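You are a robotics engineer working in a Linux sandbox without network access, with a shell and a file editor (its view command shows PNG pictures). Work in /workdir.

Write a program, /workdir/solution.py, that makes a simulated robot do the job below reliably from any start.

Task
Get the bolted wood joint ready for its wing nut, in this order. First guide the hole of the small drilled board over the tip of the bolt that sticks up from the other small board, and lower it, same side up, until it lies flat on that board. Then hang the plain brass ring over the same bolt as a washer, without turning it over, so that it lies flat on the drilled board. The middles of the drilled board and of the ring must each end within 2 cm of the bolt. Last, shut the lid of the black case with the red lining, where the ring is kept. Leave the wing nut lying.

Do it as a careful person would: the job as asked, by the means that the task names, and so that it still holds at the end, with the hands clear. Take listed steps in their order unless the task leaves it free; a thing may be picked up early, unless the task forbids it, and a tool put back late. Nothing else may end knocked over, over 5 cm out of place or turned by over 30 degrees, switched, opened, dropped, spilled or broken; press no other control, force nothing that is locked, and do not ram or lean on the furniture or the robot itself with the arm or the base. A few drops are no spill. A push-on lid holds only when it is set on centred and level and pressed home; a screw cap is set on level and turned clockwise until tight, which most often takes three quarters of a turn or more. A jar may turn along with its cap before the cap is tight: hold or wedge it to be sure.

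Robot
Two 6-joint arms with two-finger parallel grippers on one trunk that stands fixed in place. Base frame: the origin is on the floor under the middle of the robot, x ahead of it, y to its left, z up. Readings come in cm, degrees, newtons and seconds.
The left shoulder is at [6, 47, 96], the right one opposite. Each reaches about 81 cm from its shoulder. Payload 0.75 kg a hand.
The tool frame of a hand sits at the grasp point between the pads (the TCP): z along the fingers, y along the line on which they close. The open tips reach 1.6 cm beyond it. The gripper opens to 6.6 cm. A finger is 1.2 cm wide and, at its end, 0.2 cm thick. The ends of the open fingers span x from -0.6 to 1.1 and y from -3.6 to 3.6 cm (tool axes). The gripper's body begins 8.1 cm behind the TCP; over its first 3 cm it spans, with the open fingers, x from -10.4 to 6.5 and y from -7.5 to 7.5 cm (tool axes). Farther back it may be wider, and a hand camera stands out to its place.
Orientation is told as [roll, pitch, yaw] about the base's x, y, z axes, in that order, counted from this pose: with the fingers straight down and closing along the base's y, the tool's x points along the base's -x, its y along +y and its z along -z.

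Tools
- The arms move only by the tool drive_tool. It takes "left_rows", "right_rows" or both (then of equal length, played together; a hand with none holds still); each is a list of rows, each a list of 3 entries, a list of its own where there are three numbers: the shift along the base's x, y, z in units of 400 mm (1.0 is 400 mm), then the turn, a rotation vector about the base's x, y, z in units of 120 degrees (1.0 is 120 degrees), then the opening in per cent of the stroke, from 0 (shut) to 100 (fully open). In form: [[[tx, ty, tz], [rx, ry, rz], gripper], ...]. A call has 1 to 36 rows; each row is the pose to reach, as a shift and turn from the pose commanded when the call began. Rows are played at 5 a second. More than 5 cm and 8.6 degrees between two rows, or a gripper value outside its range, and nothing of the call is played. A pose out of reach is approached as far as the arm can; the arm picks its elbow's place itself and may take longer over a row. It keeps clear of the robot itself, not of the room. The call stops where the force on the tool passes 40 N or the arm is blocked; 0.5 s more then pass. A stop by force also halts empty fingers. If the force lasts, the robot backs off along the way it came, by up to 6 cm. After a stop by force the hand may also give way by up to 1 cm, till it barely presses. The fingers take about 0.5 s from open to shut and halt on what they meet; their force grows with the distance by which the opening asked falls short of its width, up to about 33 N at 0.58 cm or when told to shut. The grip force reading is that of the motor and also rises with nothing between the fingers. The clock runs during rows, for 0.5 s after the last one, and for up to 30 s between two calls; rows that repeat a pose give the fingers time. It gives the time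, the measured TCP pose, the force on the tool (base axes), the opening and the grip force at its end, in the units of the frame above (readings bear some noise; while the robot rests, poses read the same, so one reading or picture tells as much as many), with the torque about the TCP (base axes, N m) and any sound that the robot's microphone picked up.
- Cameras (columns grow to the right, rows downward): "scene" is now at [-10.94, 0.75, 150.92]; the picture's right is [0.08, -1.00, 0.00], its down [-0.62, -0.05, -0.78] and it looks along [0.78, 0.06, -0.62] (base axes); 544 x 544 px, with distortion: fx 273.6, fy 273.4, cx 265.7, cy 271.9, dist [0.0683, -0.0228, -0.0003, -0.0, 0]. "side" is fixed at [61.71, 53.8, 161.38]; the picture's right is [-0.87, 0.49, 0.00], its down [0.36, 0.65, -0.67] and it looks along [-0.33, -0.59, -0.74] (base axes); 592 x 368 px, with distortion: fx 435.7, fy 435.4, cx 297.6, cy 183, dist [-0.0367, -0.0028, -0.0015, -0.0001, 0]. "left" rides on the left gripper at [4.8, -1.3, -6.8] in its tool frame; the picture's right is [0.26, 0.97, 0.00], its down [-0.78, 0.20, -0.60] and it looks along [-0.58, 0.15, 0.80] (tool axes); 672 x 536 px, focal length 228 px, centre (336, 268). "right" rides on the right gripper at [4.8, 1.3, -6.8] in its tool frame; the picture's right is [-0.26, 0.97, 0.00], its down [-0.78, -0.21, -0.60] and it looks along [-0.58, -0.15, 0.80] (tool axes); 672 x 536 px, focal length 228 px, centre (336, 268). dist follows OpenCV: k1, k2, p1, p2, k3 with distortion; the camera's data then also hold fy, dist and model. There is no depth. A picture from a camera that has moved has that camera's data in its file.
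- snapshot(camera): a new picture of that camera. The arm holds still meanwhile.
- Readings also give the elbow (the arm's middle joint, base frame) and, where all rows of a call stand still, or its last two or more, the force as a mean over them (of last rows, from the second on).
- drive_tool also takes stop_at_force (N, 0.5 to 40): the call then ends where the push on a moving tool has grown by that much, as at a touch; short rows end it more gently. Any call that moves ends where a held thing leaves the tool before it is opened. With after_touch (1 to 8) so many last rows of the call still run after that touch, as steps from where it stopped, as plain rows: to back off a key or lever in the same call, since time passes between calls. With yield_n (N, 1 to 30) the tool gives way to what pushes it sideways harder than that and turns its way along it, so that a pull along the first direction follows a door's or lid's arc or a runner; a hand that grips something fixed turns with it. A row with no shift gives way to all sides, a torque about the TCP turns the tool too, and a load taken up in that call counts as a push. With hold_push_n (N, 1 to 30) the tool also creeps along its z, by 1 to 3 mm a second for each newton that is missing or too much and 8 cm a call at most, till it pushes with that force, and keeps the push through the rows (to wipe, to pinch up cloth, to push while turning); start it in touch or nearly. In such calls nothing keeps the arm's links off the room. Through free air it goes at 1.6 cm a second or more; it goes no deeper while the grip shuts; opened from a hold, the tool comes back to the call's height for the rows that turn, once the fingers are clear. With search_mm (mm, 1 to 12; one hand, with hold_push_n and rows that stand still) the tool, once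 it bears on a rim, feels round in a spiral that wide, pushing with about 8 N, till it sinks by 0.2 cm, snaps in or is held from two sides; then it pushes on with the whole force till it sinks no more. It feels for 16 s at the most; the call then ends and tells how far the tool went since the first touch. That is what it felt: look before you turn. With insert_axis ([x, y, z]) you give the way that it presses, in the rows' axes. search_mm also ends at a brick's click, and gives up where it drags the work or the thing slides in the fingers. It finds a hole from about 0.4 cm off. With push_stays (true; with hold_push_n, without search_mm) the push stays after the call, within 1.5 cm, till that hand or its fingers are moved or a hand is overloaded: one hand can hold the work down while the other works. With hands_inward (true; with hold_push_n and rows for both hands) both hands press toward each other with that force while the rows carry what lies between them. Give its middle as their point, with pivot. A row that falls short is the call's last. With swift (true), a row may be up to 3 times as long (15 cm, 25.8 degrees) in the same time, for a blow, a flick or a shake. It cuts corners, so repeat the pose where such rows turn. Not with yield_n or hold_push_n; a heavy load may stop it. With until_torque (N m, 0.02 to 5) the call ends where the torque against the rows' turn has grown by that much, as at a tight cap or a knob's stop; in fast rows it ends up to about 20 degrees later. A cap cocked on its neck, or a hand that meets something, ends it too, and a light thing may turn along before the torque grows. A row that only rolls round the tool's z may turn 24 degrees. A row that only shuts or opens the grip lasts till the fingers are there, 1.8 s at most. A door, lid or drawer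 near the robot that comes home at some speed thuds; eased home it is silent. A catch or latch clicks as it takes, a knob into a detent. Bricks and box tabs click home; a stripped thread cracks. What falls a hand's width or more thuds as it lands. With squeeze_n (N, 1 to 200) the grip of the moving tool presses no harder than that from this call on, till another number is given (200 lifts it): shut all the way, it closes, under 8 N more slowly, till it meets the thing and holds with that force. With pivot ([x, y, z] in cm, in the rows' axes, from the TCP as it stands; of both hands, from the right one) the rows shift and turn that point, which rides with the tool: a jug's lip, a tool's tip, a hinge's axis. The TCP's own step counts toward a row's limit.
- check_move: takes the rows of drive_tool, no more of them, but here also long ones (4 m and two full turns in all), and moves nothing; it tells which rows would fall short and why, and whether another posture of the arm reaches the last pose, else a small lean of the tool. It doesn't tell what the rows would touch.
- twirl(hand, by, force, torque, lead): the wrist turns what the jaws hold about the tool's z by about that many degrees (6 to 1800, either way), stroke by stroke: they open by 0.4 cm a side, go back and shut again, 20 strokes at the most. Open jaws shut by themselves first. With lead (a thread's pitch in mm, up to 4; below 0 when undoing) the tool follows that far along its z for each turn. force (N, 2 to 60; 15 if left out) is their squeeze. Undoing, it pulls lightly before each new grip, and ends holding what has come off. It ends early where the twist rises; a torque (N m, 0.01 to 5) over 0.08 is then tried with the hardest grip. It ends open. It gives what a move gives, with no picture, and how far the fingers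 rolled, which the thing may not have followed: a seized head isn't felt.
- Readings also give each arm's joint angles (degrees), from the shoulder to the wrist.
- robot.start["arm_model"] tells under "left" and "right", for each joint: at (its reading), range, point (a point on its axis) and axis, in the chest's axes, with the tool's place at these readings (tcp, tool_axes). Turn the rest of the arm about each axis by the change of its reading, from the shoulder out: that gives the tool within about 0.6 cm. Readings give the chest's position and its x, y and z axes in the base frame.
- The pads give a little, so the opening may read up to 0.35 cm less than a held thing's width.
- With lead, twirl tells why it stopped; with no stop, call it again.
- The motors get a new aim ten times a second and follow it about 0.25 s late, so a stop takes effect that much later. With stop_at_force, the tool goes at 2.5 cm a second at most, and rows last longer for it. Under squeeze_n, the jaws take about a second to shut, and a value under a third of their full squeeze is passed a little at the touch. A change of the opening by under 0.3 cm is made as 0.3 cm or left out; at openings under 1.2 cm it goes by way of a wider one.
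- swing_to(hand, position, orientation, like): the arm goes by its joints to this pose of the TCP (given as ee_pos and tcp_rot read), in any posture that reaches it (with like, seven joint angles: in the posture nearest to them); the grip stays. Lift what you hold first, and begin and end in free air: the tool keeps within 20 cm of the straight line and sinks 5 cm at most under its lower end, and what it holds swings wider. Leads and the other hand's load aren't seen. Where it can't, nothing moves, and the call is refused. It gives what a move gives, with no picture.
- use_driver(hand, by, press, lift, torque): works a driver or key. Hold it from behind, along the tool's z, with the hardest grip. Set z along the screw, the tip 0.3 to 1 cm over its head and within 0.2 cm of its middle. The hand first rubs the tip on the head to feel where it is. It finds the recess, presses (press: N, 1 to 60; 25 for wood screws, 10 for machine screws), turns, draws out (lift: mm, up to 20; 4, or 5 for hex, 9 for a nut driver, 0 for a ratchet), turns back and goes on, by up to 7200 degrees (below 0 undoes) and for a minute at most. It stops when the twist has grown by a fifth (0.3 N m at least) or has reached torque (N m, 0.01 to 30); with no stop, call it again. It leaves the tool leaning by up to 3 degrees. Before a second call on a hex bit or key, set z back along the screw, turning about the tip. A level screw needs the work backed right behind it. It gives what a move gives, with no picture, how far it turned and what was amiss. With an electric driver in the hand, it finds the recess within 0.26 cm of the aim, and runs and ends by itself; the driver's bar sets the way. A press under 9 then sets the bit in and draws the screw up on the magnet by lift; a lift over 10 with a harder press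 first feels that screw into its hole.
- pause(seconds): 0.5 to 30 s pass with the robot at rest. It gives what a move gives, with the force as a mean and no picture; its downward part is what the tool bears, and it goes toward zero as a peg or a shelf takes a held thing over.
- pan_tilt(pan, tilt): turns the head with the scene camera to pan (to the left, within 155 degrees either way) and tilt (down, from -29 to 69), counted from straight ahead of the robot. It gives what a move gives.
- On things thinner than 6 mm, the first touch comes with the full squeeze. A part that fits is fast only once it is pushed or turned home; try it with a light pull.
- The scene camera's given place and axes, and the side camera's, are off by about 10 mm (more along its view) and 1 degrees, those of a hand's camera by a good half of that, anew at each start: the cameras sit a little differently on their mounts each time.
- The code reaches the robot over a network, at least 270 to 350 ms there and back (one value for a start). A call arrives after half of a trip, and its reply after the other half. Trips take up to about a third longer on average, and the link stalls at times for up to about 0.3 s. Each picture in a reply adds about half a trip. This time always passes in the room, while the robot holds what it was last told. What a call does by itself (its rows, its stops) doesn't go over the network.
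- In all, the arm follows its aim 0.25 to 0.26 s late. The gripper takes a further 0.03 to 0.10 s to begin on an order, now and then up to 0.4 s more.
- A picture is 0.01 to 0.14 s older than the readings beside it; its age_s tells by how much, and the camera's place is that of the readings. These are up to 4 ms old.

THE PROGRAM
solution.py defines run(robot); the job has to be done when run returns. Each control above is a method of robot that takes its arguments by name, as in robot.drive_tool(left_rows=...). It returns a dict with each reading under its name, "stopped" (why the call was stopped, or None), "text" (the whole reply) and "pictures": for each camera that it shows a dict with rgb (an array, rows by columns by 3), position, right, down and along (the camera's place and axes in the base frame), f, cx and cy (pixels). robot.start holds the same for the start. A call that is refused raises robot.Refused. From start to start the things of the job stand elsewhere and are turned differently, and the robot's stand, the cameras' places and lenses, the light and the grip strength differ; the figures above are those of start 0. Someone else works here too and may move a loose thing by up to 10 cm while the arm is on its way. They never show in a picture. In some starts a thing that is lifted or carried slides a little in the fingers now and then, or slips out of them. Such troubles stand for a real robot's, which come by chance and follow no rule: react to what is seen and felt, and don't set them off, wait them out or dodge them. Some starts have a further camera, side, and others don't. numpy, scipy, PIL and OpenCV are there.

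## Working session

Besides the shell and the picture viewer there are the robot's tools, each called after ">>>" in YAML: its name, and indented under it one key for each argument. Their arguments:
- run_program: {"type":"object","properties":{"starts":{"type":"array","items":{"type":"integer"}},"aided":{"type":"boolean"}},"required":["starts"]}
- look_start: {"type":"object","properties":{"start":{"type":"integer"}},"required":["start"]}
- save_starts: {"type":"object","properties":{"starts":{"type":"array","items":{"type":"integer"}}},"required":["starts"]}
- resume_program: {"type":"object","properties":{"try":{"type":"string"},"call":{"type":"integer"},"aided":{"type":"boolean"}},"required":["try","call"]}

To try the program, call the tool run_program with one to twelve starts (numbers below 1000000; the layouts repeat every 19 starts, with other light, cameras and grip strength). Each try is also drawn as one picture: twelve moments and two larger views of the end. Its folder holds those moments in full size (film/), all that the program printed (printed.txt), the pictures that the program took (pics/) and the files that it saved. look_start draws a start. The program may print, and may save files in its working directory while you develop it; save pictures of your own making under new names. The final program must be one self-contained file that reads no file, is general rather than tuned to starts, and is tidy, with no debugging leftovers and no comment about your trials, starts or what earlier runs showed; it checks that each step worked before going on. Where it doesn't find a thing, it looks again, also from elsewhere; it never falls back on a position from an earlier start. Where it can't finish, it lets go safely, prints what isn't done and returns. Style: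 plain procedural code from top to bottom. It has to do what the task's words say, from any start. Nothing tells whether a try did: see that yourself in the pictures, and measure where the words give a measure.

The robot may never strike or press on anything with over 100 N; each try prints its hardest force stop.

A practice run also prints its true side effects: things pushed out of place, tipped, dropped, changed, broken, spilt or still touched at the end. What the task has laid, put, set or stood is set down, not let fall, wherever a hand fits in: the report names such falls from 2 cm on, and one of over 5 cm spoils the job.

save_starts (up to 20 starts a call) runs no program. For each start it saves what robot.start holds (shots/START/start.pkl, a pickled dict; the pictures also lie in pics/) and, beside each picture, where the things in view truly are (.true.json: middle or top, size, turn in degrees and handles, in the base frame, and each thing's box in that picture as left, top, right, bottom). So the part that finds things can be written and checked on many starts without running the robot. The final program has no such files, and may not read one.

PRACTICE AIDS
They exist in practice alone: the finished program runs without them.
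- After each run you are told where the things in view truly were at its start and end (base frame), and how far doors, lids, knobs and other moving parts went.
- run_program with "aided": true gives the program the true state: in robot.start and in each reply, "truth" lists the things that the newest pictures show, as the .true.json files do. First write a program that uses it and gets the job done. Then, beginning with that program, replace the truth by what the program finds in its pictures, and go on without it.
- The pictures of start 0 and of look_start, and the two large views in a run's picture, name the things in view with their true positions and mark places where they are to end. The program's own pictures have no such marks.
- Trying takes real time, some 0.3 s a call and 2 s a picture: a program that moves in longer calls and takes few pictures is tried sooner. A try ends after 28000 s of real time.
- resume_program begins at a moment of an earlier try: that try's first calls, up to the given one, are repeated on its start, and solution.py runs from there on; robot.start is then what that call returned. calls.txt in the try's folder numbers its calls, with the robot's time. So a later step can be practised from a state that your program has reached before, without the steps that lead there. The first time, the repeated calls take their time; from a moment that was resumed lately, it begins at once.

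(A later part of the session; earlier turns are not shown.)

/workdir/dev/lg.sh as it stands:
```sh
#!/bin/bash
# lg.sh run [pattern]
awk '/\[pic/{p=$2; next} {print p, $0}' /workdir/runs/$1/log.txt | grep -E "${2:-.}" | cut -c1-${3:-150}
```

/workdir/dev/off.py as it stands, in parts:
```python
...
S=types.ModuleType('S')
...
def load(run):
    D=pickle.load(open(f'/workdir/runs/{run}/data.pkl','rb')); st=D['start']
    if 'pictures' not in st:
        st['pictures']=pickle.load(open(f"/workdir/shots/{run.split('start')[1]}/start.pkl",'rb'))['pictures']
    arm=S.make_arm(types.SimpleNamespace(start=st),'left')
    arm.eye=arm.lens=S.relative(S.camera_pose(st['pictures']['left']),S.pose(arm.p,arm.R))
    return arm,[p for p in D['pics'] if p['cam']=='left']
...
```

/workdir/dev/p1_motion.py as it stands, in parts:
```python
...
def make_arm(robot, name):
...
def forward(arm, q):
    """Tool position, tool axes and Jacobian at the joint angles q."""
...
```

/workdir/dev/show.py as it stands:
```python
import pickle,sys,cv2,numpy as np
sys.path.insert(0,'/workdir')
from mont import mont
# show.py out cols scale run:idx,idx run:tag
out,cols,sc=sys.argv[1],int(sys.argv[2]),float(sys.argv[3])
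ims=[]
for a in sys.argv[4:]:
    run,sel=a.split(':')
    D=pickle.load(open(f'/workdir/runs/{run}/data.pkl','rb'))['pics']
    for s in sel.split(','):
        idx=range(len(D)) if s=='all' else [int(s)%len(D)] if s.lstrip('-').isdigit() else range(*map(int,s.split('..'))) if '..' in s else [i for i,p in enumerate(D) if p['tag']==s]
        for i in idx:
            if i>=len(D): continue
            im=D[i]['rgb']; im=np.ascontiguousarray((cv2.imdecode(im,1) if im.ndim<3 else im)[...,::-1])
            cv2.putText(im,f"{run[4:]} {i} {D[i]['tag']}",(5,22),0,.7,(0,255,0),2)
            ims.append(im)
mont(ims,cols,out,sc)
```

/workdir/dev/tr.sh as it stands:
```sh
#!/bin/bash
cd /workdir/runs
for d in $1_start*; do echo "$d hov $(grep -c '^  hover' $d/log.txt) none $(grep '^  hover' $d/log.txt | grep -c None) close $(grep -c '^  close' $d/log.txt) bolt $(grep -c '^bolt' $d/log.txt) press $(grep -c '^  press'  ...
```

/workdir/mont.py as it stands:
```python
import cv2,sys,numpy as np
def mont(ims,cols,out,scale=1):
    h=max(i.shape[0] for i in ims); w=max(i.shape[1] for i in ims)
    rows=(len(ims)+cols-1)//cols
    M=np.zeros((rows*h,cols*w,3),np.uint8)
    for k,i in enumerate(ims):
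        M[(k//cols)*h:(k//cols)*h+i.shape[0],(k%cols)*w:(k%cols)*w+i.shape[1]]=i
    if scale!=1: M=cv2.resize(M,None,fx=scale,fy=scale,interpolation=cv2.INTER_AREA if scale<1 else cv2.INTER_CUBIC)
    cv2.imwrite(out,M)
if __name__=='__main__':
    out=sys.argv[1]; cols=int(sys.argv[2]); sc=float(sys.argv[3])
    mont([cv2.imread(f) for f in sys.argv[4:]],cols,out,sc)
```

```bash
cd /workdir; dev/tr.sh 016 | cut -c1-230; dev/lg.sh 016_start41 "." 170 | awk '$1>=14 && $1<=42' | grep -v "tip\|held"
```

```text
016_start31 hov 4 none 1 close 12 bolt 1 press 6  [-0.03  1.51  0.52]
10 TROUBLE mount_board the thing slipped out of the fingers 42.1 [37.7  22.87 89.99] 0.0  {centre: [38.2, 23.9, 80.9], yaw: -83.0, tilt: 0, foot_top_z: [80.0, 81.9]} {centre: [37.9, -10.3, 85.4], yaw: -90.0, tilt: 0, foot_top_z: [
12 TROUBLE check_board the drilled board is not on the bolt 48.4 [37.66 22.85 93.69] 6.55  {centre: [38.2, 23.9, 80.9], yaw: -83.0, tilt: 0, foot_top_z: [80.0, 81.9]} {centre: [37.9, -10.3, 85.4], yaw: -90.0, tilt: 0, foot_top_z: 
016_start32 hov 4 none 0 close 7 bolt 1 press 4  [ 0.86 -0.94  0.09]
016_start34 hov 7 none 0 close 7 bolt 1 press 5  [ 1.33  1.67 -0.6 ]
016_start35 hov 6 none 1 close 7 bolt 1 press 4  [ 5.08  2.17 -2.81]
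34 TROUBLE shut_lid the right hand was stopped: stopped in row 13 (right hand): the held thing left the tool 161.5 [ 32.97 -15.05  90.98] 0.0  {centre: [42.6, 2.6, 82.8], yaw: -105.0, tilt: 0, foot_top_z: [81.9, 83.8]} {centre: [4
35 TROUBLE check_lid the lid is not shut 167.5 [ 32.94 -15.12  94.26] 6.59  {centre: [42.6, 2.6, 82.8], yaw: -105.0, tilt: 0, foot_top_z: [81.9, 83.8]} {centre: [42.6, 2.5, 84.2], yaw: -74.0, tilt: 0, foot_top_z: [83.6, 84.8]}
016_start36 hov 2 none 0 close 9 bolt 1 press 5  [ 4.19 -2.64 -2.99]
016_start37 hov 4 none 0 close 12 bolt 1 press 5  [ 1.05 -3.   -0.18]
27 TROUBLE hang_ring the joint was not found 103.3 [46.39 16.11 98.64] 5.04  {centre: [47.5, 3.1, 82.8], yaw: -110.0, tilt: 0, foot_top_z: [81.9, 83.8]} {centre: [47.3, 14.9, 98.2], yaw: -64.0, tilt: 1, foot_top_z: [97.6, 98.8]}
30 TROUBLE check_ring the ring is not round the bolt 124.7 [43.04  6.02 92.48] 6.6  {centre: [47.5, 3.1, 82.8], yaw: -110.0, tilt: 0, foot_top_z: [81.9, 83.8]} {centre: [42.4, -15.3, 85.4], yaw: -89.0, tilt: 3, foot_top_z: [84.7, 
016_start38 hov 6 none 0 close 12 bolt 1 press 5  [ 1.7  -2.48 -2.55]
11 TROUBLE mount_board the thing slipped out of the fingers 43.7 [38.95 25.28 90.09] 0.0  {centre: [39.8, 25.2, 80.9], yaw: -93.0, tilt: 0, foot_top_z: [80.0, 81.9]} {centre: [37.9, -10.3, 85.4], yaw: -90.0, tilt: 0, foot_top_z: [
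13 TROUBLE check_board the drilled board is not on the bolt 49.0 [39.01 25.26 93.72] 6.59  {centre: [39.8, 25.2, 80.9], yaw: -93.0, tilt: 0, foot_top_z: [80.0, 81.9]} {centre: [37.9, -10.3, 85.4], yaw: -90.0, tilt: 0, foot_top_z: 
016_start39 hov 4 none 1 close 19 bolt 1 press 5  [ 0.7   1.97 -2.78]
26 TROUBLE hang_ring the joint was not found 101.7 [48.34 16.26 98.44] 5.04  {centre: [50.0, 4.2, 82.8], yaw: -108.0, tilt: 0, foot_top_z: [81.9, 83.8]} {centre: [49.8, 16.7, 97.7], yaw: -60.0, tilt: 1, foot_top_z: [97.1, 98.3]}
29 TROUBLE check_ring the ring is not round the bolt 123.2 [44.77  6.05 92.6 ] 6.6  {centre: [50.0, 4.2, 82.8], yaw: -108.0, tilt: 0, foot_top_z: [81.9, 83.8]} {centre: [42.9, -15.2, 85.4], yaw: -90.0, tilt: 1, foot_top_z: [84.8, 
39 TROUBLE hang_ring the joint was not found 159.0 [48.59 15.89 98.86] 5.04  {centre: [50.0, 4.2, 82.8], yaw: -108.0, tilt: 0, foot_top_z: [81.9, 83.8]} {centre: [50.0, 16.4, 97.9], yaw: -60.0, tilt: 1, foot_top_z: [97.2, 98.5]}
42 TROUBLE check_ring the ring is not round the bolt 180.0 [45.14  5.77 92.54] 6.6  {centre: [50.0, 4.2, 82.8], yaw: -108.0, tilt: 0, foot_top_z: [81.9, 83.8]} {centre: [42.8, -15.1, 85.4], yaw: -90.0, tilt: 2, foot_top_z: [84.7, 
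54 TROUBLE hang_ring the joint was not found 219.2 [48.79 15.81 98.73] 5.04  {centre: [50.0, 4.2, 82.8], yaw: -108.0, tilt: 0, foot_top_z: [81.9, 83.8]} {centre: [50.1, 16.3, 97.9], yaw: -60.0, tilt: 3, foot_top_z: [97.2, 98.7]}
57 TROUBLE check_ring the ring is not round the bolt 239.8 [44.94  5.71 92.33] 6.6  {centre: [50.0, 4.2, 82.8], yaw: -108.0, tilt: 0, foot_top_z: [81.9, 83.8]} {centre: [42.6, -14.9, 85.4], yaw: -90.0, tilt: 4, foot_top_z: [84.6, 
016_start40 hov 5 none 0 close 9 bolt 1 press 9  [-2.39 -0.83  2.14]
016_start41 hov 2 none 0 close 26 bolt 1 press 0  [-1.08 -0.57 -0.08]
31 TROUBLE check_ring the drilled board is not on the bolt 143.9 [31.   16.15 99.38] 6.61  {centre: [39.8, 4.6, 82.8], yaw: -114.0, tilt: 0, foot_top_z: [81.9, 83.8]} {centre: [39.8, 4.6, 84.2], yaw: -74.0, tilt: 0, foot_top_z: [8
51 TROUBLE check_ring the drilled board is not on the bolt 237.7 [30.9  16.11 99.53] 6.61  {centre: [39.7, 4.6, 82.8], yaw: -125.0, tilt: 0, foot_top_z: [81.9, 83.8]} {centre: [40.0, 4.7, 84.2], yaw: -68.0, tilt: 0, foot_top_z: [8
63 TROUBLE hang_ring the joint was not found 280.3 [39.13 17.57 98.78] 5.02  {centre: [39.6, 17.1, 96.6], yaw: -111.0, tilt: 0, foot_top_z: [95.7, 97.6]} {centre: [39.7, 17.0, 98.0], yaw: -53.0, tilt: 0, foot_top_z: [97.4, 98.6]}
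73 TROUBLE check_ring the drilled board was not found 340.6 [46.01  5.91 99.98] 6.57  {centre: [40.0, 4.5, 85.6], yaw: -127.0, tilt: 45, foot_top_z: [80.0, 91.2]} {centre: [47.0, -0.4, 80.4], yaw: -91.0, tilt: 0, foot_top_z: [79.8
82 TROUBLE hang_ring the hand could not close in 370.7 [48.82 -1.9  85.85] 6.57  {centre: [42.6, 2.6, 84.3], yaw: -126.0, tilt: 30, foot_top_z: [80.0, 88.6]} {centre: [49.5, -2.3, 80.4], yaw: -99.0, tilt: 0, foot_top_z: [79.8, 81.
92 TROUBLE check_ring the drilled board was not found 425.9 [ 46.13   5.93 100.07] 6.57  {centre: [42.6, 2.6, 84.3], yaw: -126.0, tilt: 30, foot_top_z: [80.0, 88.6]} {centre: [49.5, -2.3, 80.4], yaw: -99.0, tilt: 0, foot_top_z: [7
98 TROUBLE hang_ring the hand could not close in 448.5 [50.49 -2.42 85.71] 6.57  {centre: [43.6, 2.0, 84.0], yaw: -126.0, tilt: 27, foot_top_z: [80.0, 88.1]} {centre: [50.5, -3.1, 80.4], yaw: -100.0, tilt: 0, foot_top_z: [79.8, 81
108 TROUBLE check_ring the drilled board was not found 507.2 [46.03  5.93 99.97] 6.57  {centre: [43.6, 2.0, 84.0], yaw: -126.0, tilt: 27, foot_top_z: [80.0, 88.1]} {centre: [50.5, -3.1, 80.4], yaw: -100.0, tilt: 0, foot_top_z: [79
127 TROUBLE hang_ring the joint was not found 572.6 [39.34 17.53 99.17] 5.05  {centre: [43.6, 2.3, 82.1], yaw: -126.0, tilt: 9, foot_top_z: [80.0, 84.3]} {centre: [39.7, 17.1, 98.0], yaw: -89.0, tilt: 1, foot_top_z: [97.4, 98.6]}
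129 TROUBLE check_ring the drilled board is not on the bolt 595.0 [35.4  7.7 93. ] 6.54  {centre: [43.6, 2.3, 82.1], yaw: -126.0, tilt: 9, foot_top_z: [80.0, 84.3]} {centre: [51.5, -3.7, 80.4], yaw: -100.0, tilt: 0, foot_top_z: [7
016_start42 hov 6 none 0 close 43 bolt 1 press 0  [-1.4   2.54  1.43]
36 TROUBLE check_ring the drilled board is not on the bolt 157.8 [31.07 16.08 99.62] 6.6  {centre: [39.5, 6.2, 82.8], yaw: -113.0, tilt: 0, foot_top_z: [81.9, 83.8]} {centre: [39.8, 6.2, 84.2], yaw: -70.0, tilt: 0, foot_top_z: [83
49 TROUBLE hang_ring the joint was not found 199.1 [38.62 17.7  99.36] 5.04  {centre: [39.1, 18.1, 96.6], yaw: -107.0, tilt: 1, foot_top_z: [95.6, 97.6]} {centre: [39.5, 18.0, 98.0], yaw: -57.0, tilt: 1, foot_top_z: [97.4, 98.6]}
59 TROUBLE check_ring the drilled board was not found 256.4 [ 46.06   5.85 100.25] 6.53  {centre: [40.1, 5.9, 85.1], yaw: -126.0, tilt: 39, foot_top_z: [80.0, 90.3]} {centre: [46.2, 0.9, 80.4], yaw: -42.0, tilt: 0, foot_top_z: [79
81 TROUBLE hang_ring the joint was not found 325.1 [38.81 17.6  99.45] 5.06  {centre: [42.9, 4.0, 82.2], yaw: -126.0, tilt: 10, foot_top_z: [80.0, 84.4]} {centre: [39.4, 17.9, 97.9], yaw: -36.0, tilt: 0, foot_top_z: [97.4, 98.5]}
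85 TROUBLE check_ring the drilled board is not on the bolt 357.6 [ 38.03  13.84 100.6 ] 6.55  {centre: [42.9, 4.0, 82.2], yaw: -126.0, tilt: 10, foot_top_z: [80.0, 84.4]} {centre: [50.4, -2.4, 80.4], yaw: -48.0, tilt: 0, foot_top_
100 TROUBLE hang_ring the joint was not found 410.3 [38.72 17.78 99.45] 5.06  {centre: [42.8, 4.2, 82.2], yaw: -126.0, tilt: 10, foot_top_z: [80.0, 84.4]} {centre: [39.4, 18.0, 97.9], yaw: -36.0, tilt: 0, foot_top_z: [97.3, 98.5]}
103 TROUBLE check_ring the drilled board is not on the bolt 436.9 [31.08 16.   99.68] 6.55  {centre: [42.8, 4.2, 82.2], yaw: -126.0, tilt: 10, foot_top_z: [80.0, 84.4]} {centre: [50.2, -2.4, 80.4], yaw: -49.0, tilt: 0, foot_top_z:
115 TROUBLE hang_ring the joint was not found 476.0 [38.79 17.66 99.52] 5.06  {centre: [42.8, 4.2, 82.2], yaw: -126.0, tilt: 10, foot_top_z: [80.0, 84.4]} {centre: [39.5, 17.9, 98.0], yaw: -36.0, tilt: 0, foot_top_z: [97.4, 98.6]}
117 TROUBLE check_ring the drilled board is not on the bolt 495.6 [34.87  7.92 93.31] 6.55  {centre: [42.8, 4.2, 82.2], yaw: -126.0, tilt: 10, foot_top_z: [80.0, 84.3]} {centre: [49.8, -2.3, 80.4], yaw: -49.0, tilt: 0, foot_top_z:
132 TROUBLE hang_ring the joint was not found 548.6 [38.77 17.73 99.47] 5.06  {centre: [42.5, 4.7, 82.2], yaw: -126.0, tilt: 10, foot_top_z: [80.0, 84.3]} {centre: [39.4, 18.0, 97.9], yaw: -36.0, tilt: 1, foot_top_z: [97.3, 98.5]}
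135 TROUBLE check_ring the drilled board is not on the bolt 574.5 [30.93 16.18 99.57] 6.55  {centre: [42.5, 4.7, 82.2], yaw: -126.0, tilt: 10, foot_top_z: [80.0, 84.3]} {centre: [49.5, -2.2, 80.4], yaw: -49.0, tilt: 0, foot_top_z:
016_start43 hov 2 none 0 close 8 bolt 1 press 5  [ 1.43 -1.27  0.31]
14   hover 2.0 [ 0.09 -0.09  2.04] [-0.1   0.21 -0.  ] ('true', array([-0.2 ,  0.1 , -2.15]), 0)
15   hover 0.9 [-0.02 -0.04  1.08] [ 0.   -0.07 -0.  ] ('true', array([-0.1 , -0.1 , -1.15]), 0)
15   lower -0.06 ('true', array([-0.1 , -0.1 , -1.15]), 0)
17     board 14.0 2.4 [40.06  4.87 83.53] -0.16 [0.92 0.92 1.   1.  ] [1. 1. 1. 1.] 0.11
19     case [ 54.48 -22.8   84.52] [0.17] [1.]
19     case [ 57.   -23.92  84.66] [0.26] [0.64]
19     case [ 52.36 -27.6   84.58] [0.28] [1.]
19     case [ 54.65 -28.11  84.23] [0.27] [0.72]
19     case [ 50.59 -23.46  83.97] [0.19] [1.]
19     case [ 50.76 -24.92  82.54] [0.28] [1.]
19     case [ 61.72 -27.82  83.13] [0.47] [0.53]
19     case [ 57.75 -27.56  84.19] [0.29] [0.58]
19     case [ 52.6  -25.4   83.35] [0.36] [0.78]
19     case [ 52.62 -25.4   83.58] [0.29] [0.86]
19     case [ 62.34 -28.03  83.12] [0.61] [0.5]
19     case [ 58.99 -26.88  85.02] [0.47] [0.53]
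19     case [ 56.04 -28.67  84.36] [0.33] [0.58]
19     case [ 54.2  -28.34  84.64] [0.28] [0.69]
19     case [ 58.45 -24.9   85.57] [0.37] [0.53]
19     case [ 55.31 -23.39  83.99] [0.31] [0.81]
19     case [ 58.36 -29.34  84.98] [0.67] [0.5]
19     case [ 55.63 -28.76  84.51] [0.3] [0.64]
19     case [ 59.02 -25.19  84.96] [0.47] [0.53]
19     case [ 55.9  -25.08  84.48] [0.16] [0.69]
19     case [ 42.32 -19.52  85.02] [1.] [0.89]
19     ring [(array([ 38.37, -15.16,  84.89]), 1.0, 1.0)]
20     ring [(array([ 38.06, -15.12,  85.36]), 1.0, 1.0), (array([ 38.06, -15.12,  85.35]), 1.0, 1.0)]
20   close 4.5 [ 38.06 -15.12  85.36] [ 0.39 -0.19] [-0.05 -0.11  0.78]
21     ring [(array([ 38.03, -15.11,  85.47]), 1.0, 1.0), (array([ 38.03, -15.11,  85.46]), 1.0, 1.0)]
21   close 1.8 [ 38.03 -15.11  85.47] [ 0.43 -0.03] [-0.09 -0.09 -0.07]
22     ring [(array([ 38.  , -15.14,  85.46]), 0.98, 1.0), (array([ 37.99, -15.14,  85.46]), 1.0, 1.0)]
22   close 0 [ 37.99 -15.14  85.46] [-0.07  0.04] [ 0.1  -0.09 -0.08]
22   ring true [0.09 0.16 0.06] -0.1
22   grip 5.05
23   joint below [-0.01 -0.1  -0.04] [0.6 1.  1.  1. ] [0.42 0.42 1.   1.  ]
23   lower 0.22 ('true', array([-0.1 ,  0.  ,  4.35]), 0)
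25     board 14.0 2.4 [38.67  5.46 83.36] -0.34 [0.75 0.83 0.   0.5 ] [1. 1. 1. 1.] 0.24
25     board 14.0 2.4 [38.68  5.46 83.36] -0.33 [0.83 0.75 0.5  0.  ] [1. 1. 1. 1.] 0.24
25     board 14.0 2.4 [44.38 -0.43 82.47] -1.23 [0.75 0.58 0.83 0.17] [1. 1. 1. 1.] 0.11
26     board 14.0 2.4 [40.03  5.16 84.16] 0.47 [0.64 0.92 1.   1.  ] [0.92 1.   0.5  1.  ] 0.23
27     board 14.0 2.4 [38.69  5.48 83.35] -0.34 [0.75 0.75 0.17 0.5 ] [1. 1. 1. 1.] 0.21
27     board 14.0 2.4 [38.65  5.5  83.41] -0.28 [0.75 0.75 0.5  0.  ] [1. 1. 1. 1.] 0.21
27     board 14.0 2.4 [43.36  1.64 83.22] -0.48 [0.25 0.67 0.   0.  ] [1. 1. 1. 1.] 0.08
28     board 14.0 2.4 [40.01  5.15 84.13] 0.44 [0.64 0.83 1.   1.  ] [0.92 1.   0.33 1.  ] 0.22
29     board 14.0 2.4 [38.59  5.45 83.47] -0.23 [0.83 0.75 0.   0.5 ] [1. 1. 1. 1.] 0.19
29     board 14.0 2.4 [38.59  5.45 83.46] -0.23 [0.75 0.83 0.5  0.  ] [1. 1. 1. 1.] 0.19
29     board 14.0 2.4 [44.23  1.25 82.66] -1.04 [0.67 0.33 0.   0.17] [1. 1. 1. 1.] 0.08
29     board 14.0 2.4 [37.67  3.15 83.49] -0.21 [0.5  0.5  0.   0.17] [1. 1. 1. 1.] 0.06
30     board 14.0 2.4 [40.02  5.1  84.08] 0.38 [0.64 0.92 1.   1.  ] [0.92 1.   0.33 1.  ] 0.22
31 TROUBLE check_ring the drilled board is not on the bolt 143.9 [31.   16.15 99.38] 6.61  {'name': 'drilled board', 'centre': [39.8, 4.6, 82.8], 'size': [5.0, 14.0, 1.9]
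33     case [ 52.13 -21.5   84.87] [0.19] [1.]
33     case [ 56.98 -23.66  84.8 ] [0.25] [0.56]
33     case [ 53.37 -25.68  82.07] [0.14] [1.]
33     case [ 54.68 -28.61  84.41] [0.32] [0.53]
33     case [ 57.93 -28.84  85.67] [0.69] [0.44]
33     case [ 52.58 -27.74  85.08] [0.35] [0.56]
33     case [ 59.43 -22.05  84.78] [0.5] [0.5]
33     case [ 54.38 -21.5   84.88] [0.35] [0.64]
33     case [ 58.65 -29.01  84.99] [0.75] [0.44]
33     case [ 53.85 -27.99  84.95] [0.45] [0.56]
33     case [ 59.57 -22.26  84.66] [0.56] [0.5]
33     case [ 54.1  -21.23  85.45] [0.38] [0.67]
33     case [ 42.31 -19.54  85.01] [1.] [0.89]
33     ring [(array([ 44.33, -46.28,  85.41]), 0.0, 0.79)]
34     ring [(array([ 40.55, -33.69,  82.52]), 0.21, 1.0), (array([ 46.55, -51.89,  82.2 ]), 0.0, 0.81), (array([ 45.35, -48.46,  84.1 ]), 0.0, 0.81), (array([ 44.47, -46
35     ring [(array([40.43,  4.65, 83.96]), 0.95, 1.0), (array([40.41,  4.68, 84.02]), 0.93, 1.0), (array([40.38,  4.71, 84.11]), 0.93, 1.0), (array([40.37,  4.73, 84.14]
36     ring [(array([39.92,  4.72, 83.92]), 0.93, 1.0), (array([39.93,  4.73, 83.92]), 0.93, 1.0)]
36   close 4.5 [39.92  4.72 83.92] [-0.9  -0.11] [-0.64  0.32 -0.19]
37     ring [(array([39.95,  4.67, 84.01]), 0.88, 1.0), (array([39.96,  4.67, 84.01]), 0.9, 1.0)]
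37   close 1.8 [39.96  4.67 84.01] [-0.03 -0.07] [ 0.14 -0.25  0.25]
38     ring [(array([39.94,  4.61, 83.98]), 0.83, 1.0), (array([39.94,  4.61, 83.98]), 0.83, 1.0)]
38   close 0 [39.94  4.61 83.98] [ 0.  -0.1] [ 0.13 -0.09 -0.06]
38   ring true [ 0.14  0.01 -0.22] -0.1
38   grip 5.05
39   joint below [-0.18 -0.4  -0.58] [0.8  1.   0.83 1.  ] [0.42 0.42 1.   1.  ]
39   lower 0.31 ('true', array([0.  , 0.1 , 4.35]), 0)
41     board 14.0 2.4 [38.29  6.   83.37] -0.33 [0.83 0.75 0.33 0.  ] [1. 1. 1. 1.] 0.23
41     board 14.0 2.4 [38.29  6.   83.37] -0.32 [0.75 0.83 0.   0.33] [1. 1. 1. 1.] 0.22
42     board 14.0 2.4 [39.92  5.1  84.14] 0.45 [0.45 1.   0.75 1.  ] [0.92 1.   0.67 1.  ] 0.24
```

```bash
cd /workdir; python3 dev/show.py v/a.png 4 0.6 016_start41:17,23,25,26 016_start42:22,28,30,31 016_start39:23..27; dev/lg.sh 016_start39 "joint|board" | awk '$1>=17 && $1<=28'; dev/lg.sh 016_start37 "joint|board" | awk '$1>=17 && $1<=28';  dev/lg.sh 016_start42 "joint|board" | awk '$1>=20 && $1<=36'
```

```text
22   joint below [-0.25  0.38 -0.05] [0.   0.25 1.   0.83] [0.33 0.67 1.   1.  ]
26 TROUBLE hang_ring the joint was not found 101.7 [48.34 16.26 98.44] 5.04  {'name': 'drilled board', 'centre': [50.0, 4.2, 82.8], 'size': [5.0, 14.0
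27     board 14.0 2.4 [49.72  3.71 83.57] -0.16 [1. 1. 1. 1.] [1. 1. 1. 1.] 0.17
23   joint below [0.57 0.35 0.07] [0.4  0.89 1.   1.  ] [0.42 0.75 1.   1.  ]
24     board 14.0 2.4 [47.72  5.04 84.44] 1.01 [1.   1.   0.33 1.  ] [0.58 0.25 0.5  1.  ] 0.19
24     board 14.0 2.4 [47.72  5.04 84.43] 1.01 [1.   1.   1.   0.33] [0.25 0.58 1.   0.5 ] 0.18
27 TROUBLE hang_ring the joint was not found 103.3 [46.39 16.11 98.64] 5.04  {'name': 'drilled board', 'centre': [47.5, 3.1, 82.8], 'size': [5.0, 14.0
28     board 14.0 2.4 [47.58  3.76 83.48] 0.05 [1.   0.92 1.   1.  ] [1. 1. 1. 1.] 0.17
21     board 14.0 2.4 [39.05  5.17 83.92] 0.05 [0.92 0.92 1.   1.  ] [1. 1. 1. 1.] 0.11
28   joint below [-0.35 -0.09 -0.05] [0.8 1.  1.  1. ] [0.42 0.5  1.   1.  ]
30     board 14.0 2.4 [37.73  5.71 83.7 ] -0.17 [0.83 1.   0.33 0.33] [1. 1. 1. 1.] 0.2
30     board 14.0 2.4 [37.58  5.79 83.84] -0.02 [0.92 0.83 0.5  0.  ] [1. 1. 1. 1.] 0.2
31     board 14.0 2.4 [39.34  5.36 84.73] 0.86 [0.64 0.75 1.   1.  ] [0.92 1.   0.67 1.  ] 0.24
32     board 14.0 2.4 [37.43  6.59 84.99] 1.13 [0.33 0.25 0.17 0.5 ] [1. 1. 1. 1.] 0.2
32     board 14.0 2.4 [38.08  6.24 83.59] -0.28 [0.42 0.5  0.5  0.  ] [1. 1. 1. 1.] 0.21
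33     board 14.0 2.4 [39.32  5.36 84.76] 0.89 [0.64 0.75 1.   1.  ] [0.92 1.   0.67 1.  ] 0.22
34     board 14.0 2.4 [37.14  6.42 85.45] 1.58 [0.75 0.17 0.17 0.5 ] [1. 1. 1. 1.] 0.18
34     board 14.0 2.4 [37.81  6.4  84.4 ] 0.54 [0.33 0.25 0.67 0.  ] [1. 1. 1. 1.] 0.18
35     board 14.0 2.4 [39.31  5.36 84.75] 0.88 [0.64 0.75 1.   1.  ] [0.92 1.   0.67 1.  ] 0.22
36 TROUBLE check_ring the drilled board is not on the bolt 157.8 [31.07 16.08 99.62] 6.6  {'name': 'drilled board', 'centre': [39.5, 6.2, 82.8], 'size
```

View /workdir/v/a.png

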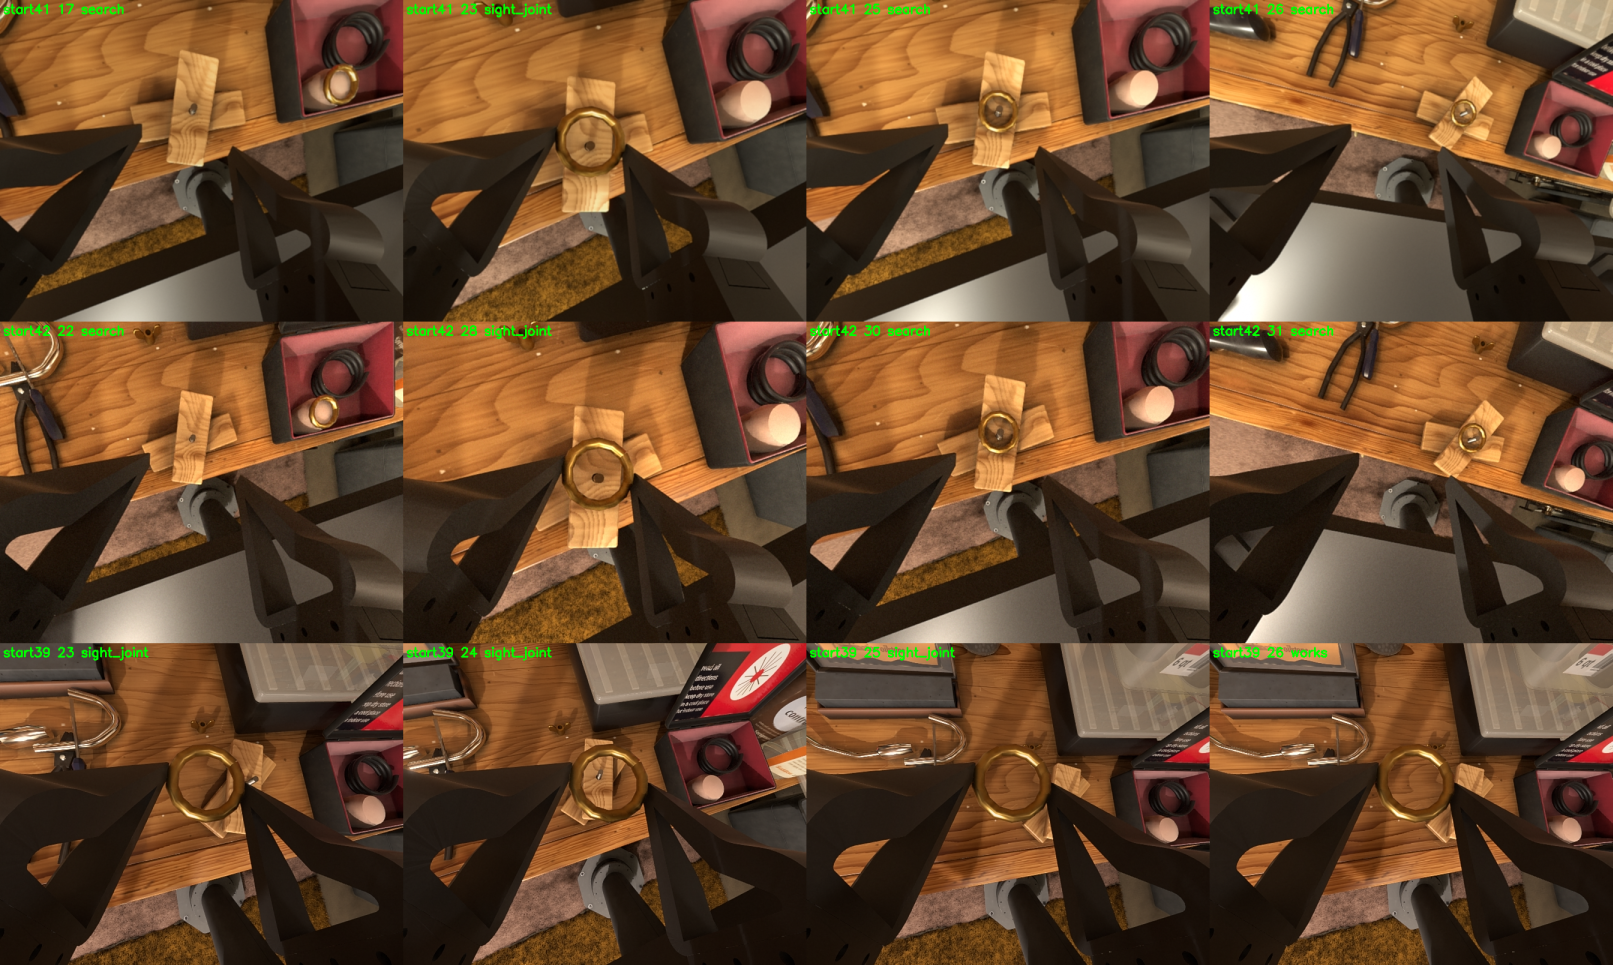

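```bash
cd /workdir; dev/lg.sh 016_start35 "case |open|press|TROUBLE" 150 | tail -22; tail -32 runs/016_start35/calls.txt | cut -c1-200; python3 - <<'E'
import pickle,numpy as np,sys
sys.path.insert(0,'dev')
from off import *
D=pickle.load(open('runs/016_start35/data.pkl','rb'))
arm=S.make_arm(types.SimpleNamespace(start=D['start']),'right')
for m in D['moves']:
    if m[0]=='right': print(m[9],m[10],S.forward(arm,m[2])[0],S.forward(arm,m[5])[0],m[8])
E
python3 dev/show.py v/a.png 3 0.7 016_start35:31..38; ls runs/016_start35/film
```

```text
19     case [ 40.09 -15.93  85.14] [1.] [0.83]
29   open True
29     case [ 40.34 -15.48  86.05] [0.42] [1.]
29     case [ 36.86 -23.3   85.1 ] [0.53] [1.]
29     case [ 36.83 -23.57  84.93] [0.47] [1.]
29     case [ 37.47 -16.68  85.08] [1.] [1.]
29 case again [-2.62 -0.75 -0.07]
31     case [ 39.02 -16.3   85.01] [1.] [0.83]
34 TROUBLE shut_lid the right hand was stopped: stopped in row 13 (right hand): the held thing left the tool; the commanded pose is now the measured o
35 TROUBLE check_lid the lid is not shut 167.5 [ 32.94 -15.12  94.26] 6.59  {'name': 'drilled board', 'centre': [42.6, 2.6, 82.8], 'size': [5.0, 14.0,
36   open False
36   press [ 32.97 -15.06  89.82] [1.2, 2.8, 6.8] 
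36   press [ 32.99 -15.04  89.23] [0.5, 1.2, 6.6] 
36   press [ 32.94 -15.07  88.72] [-0.8, -0.5, 7.9] 
36   press [ 32.97 -14.97  88.3 ] [0.4, 2.2, 10.6] click
86 127.3 s drive_tool
87 127.6 s snapshot
88 133.2 s drive_tool
89 134.4 s drive_tool
90 138.2 s drive_tool
91 139.4 s drive_tool
92 142.0 s drive_tool
93 143.6 s drive_tool
94 145.5 s drive_tool
95 147.1 s drive_tool
96 148.7 s drive_tool
97 150.1 s drive_tool
98 151.9 s drive_tool
99 153.5 s drive_tool
100 156.1 s drive_tool
101 157.5 s drive_tool
102 157.8 s snapshot
103 161.5 s drive_tool
104 161.8 s snapshot
105 163.8 s drive_tool
106 165.8 s drive_tool
107 167.5 s drive_tool
108 167.8 s snapshot
109 169.1 s drive_tool
110 169.4 s snapshot
111 171.0 s drive_tool
112 172.6 s drive_tool
113 174.2 s drive_tool
114 175.8 s drive_tool
115 177.4 s drive_tool
116 180.6 s drive_tool
117 180.8 s snapshot
set_up 2.3 [ 22. -30. 116.] [ 21.99 -30.01 116.49] True
ease_down 133.2 [ 27.15 -10.34 112.01] [ 27.16 -10.3  110.91] True
ease_down 134.4 [ 27.15 -10.34 112.01] [ 27.03 -10.37 112.44] True
ease_down 138.2 [ 51.05 -16.76 104.21] [ 51.17 -16.81 103.15] True
ease_down 139.4 [ 51.05 -16.76 104.21] [ 51.43 -16.63 104.4 ] True
ease_down 142.0 [ 51.05 -16.76  97.21] [ 51.42 -17.01  99.41] True
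ease_down 143.6 [ 51.05 -16.76  97.21] [ 51.38 -17.    99.43] True
shut_lid 145.5 [ 48.04 -15.61  97.62] [ 46.7  -15.35  95.7 ] True
shut_lid 147.1 [ 44.55 -15.34  98.05] [ 44.6  -15.52  96.05] True
shut_lid 148.7 [ 41.32 -15.08  97.74] [ 41.35 -15.06  97.9 ] True
shut_lid 150.1 [ 39.02 -15.16  97.09] [ 39.   -15.14  97.25] True
shut_lid 151.9 [ 36.58 -14.97  93.91] [ 36.57 -15.15  93.54] True
shut_lid 153.5 [ 35.05 -14.85  90.19] [ 35.11 -14.84  90.53] True
shut_lid 156.1 [ 31.62 -14.57  90.03] [ 31.56 -14.39  90.26] True
ease_down 157.5 [ 31.56 -14.39  94.26] [ 31.44 -14.41  94.07] True
press_home 161.5 [ 33.01 -15.02  91.39] [ 32.97 -15.05  90.98] False
rise 165.8 [ 32.97 -15.05  93.46] [ 32.94 -15.14  93.24] True
rise 167.5 [ 32.94 -15.14  94.24] [ 32.94 -15.12  94.26] True
press_home 171.0 [ 33.01 -15.02  91.39] [ 32.94 -15.08  91.52] True
00_0s.png
01_13s.png
02_32s.png
03_44s.png
04_63s.png
05_75s.png
06_94s.png
07_105s.png
08_127s.png
09_142s.png
10_171s.png
11_181s.png
```

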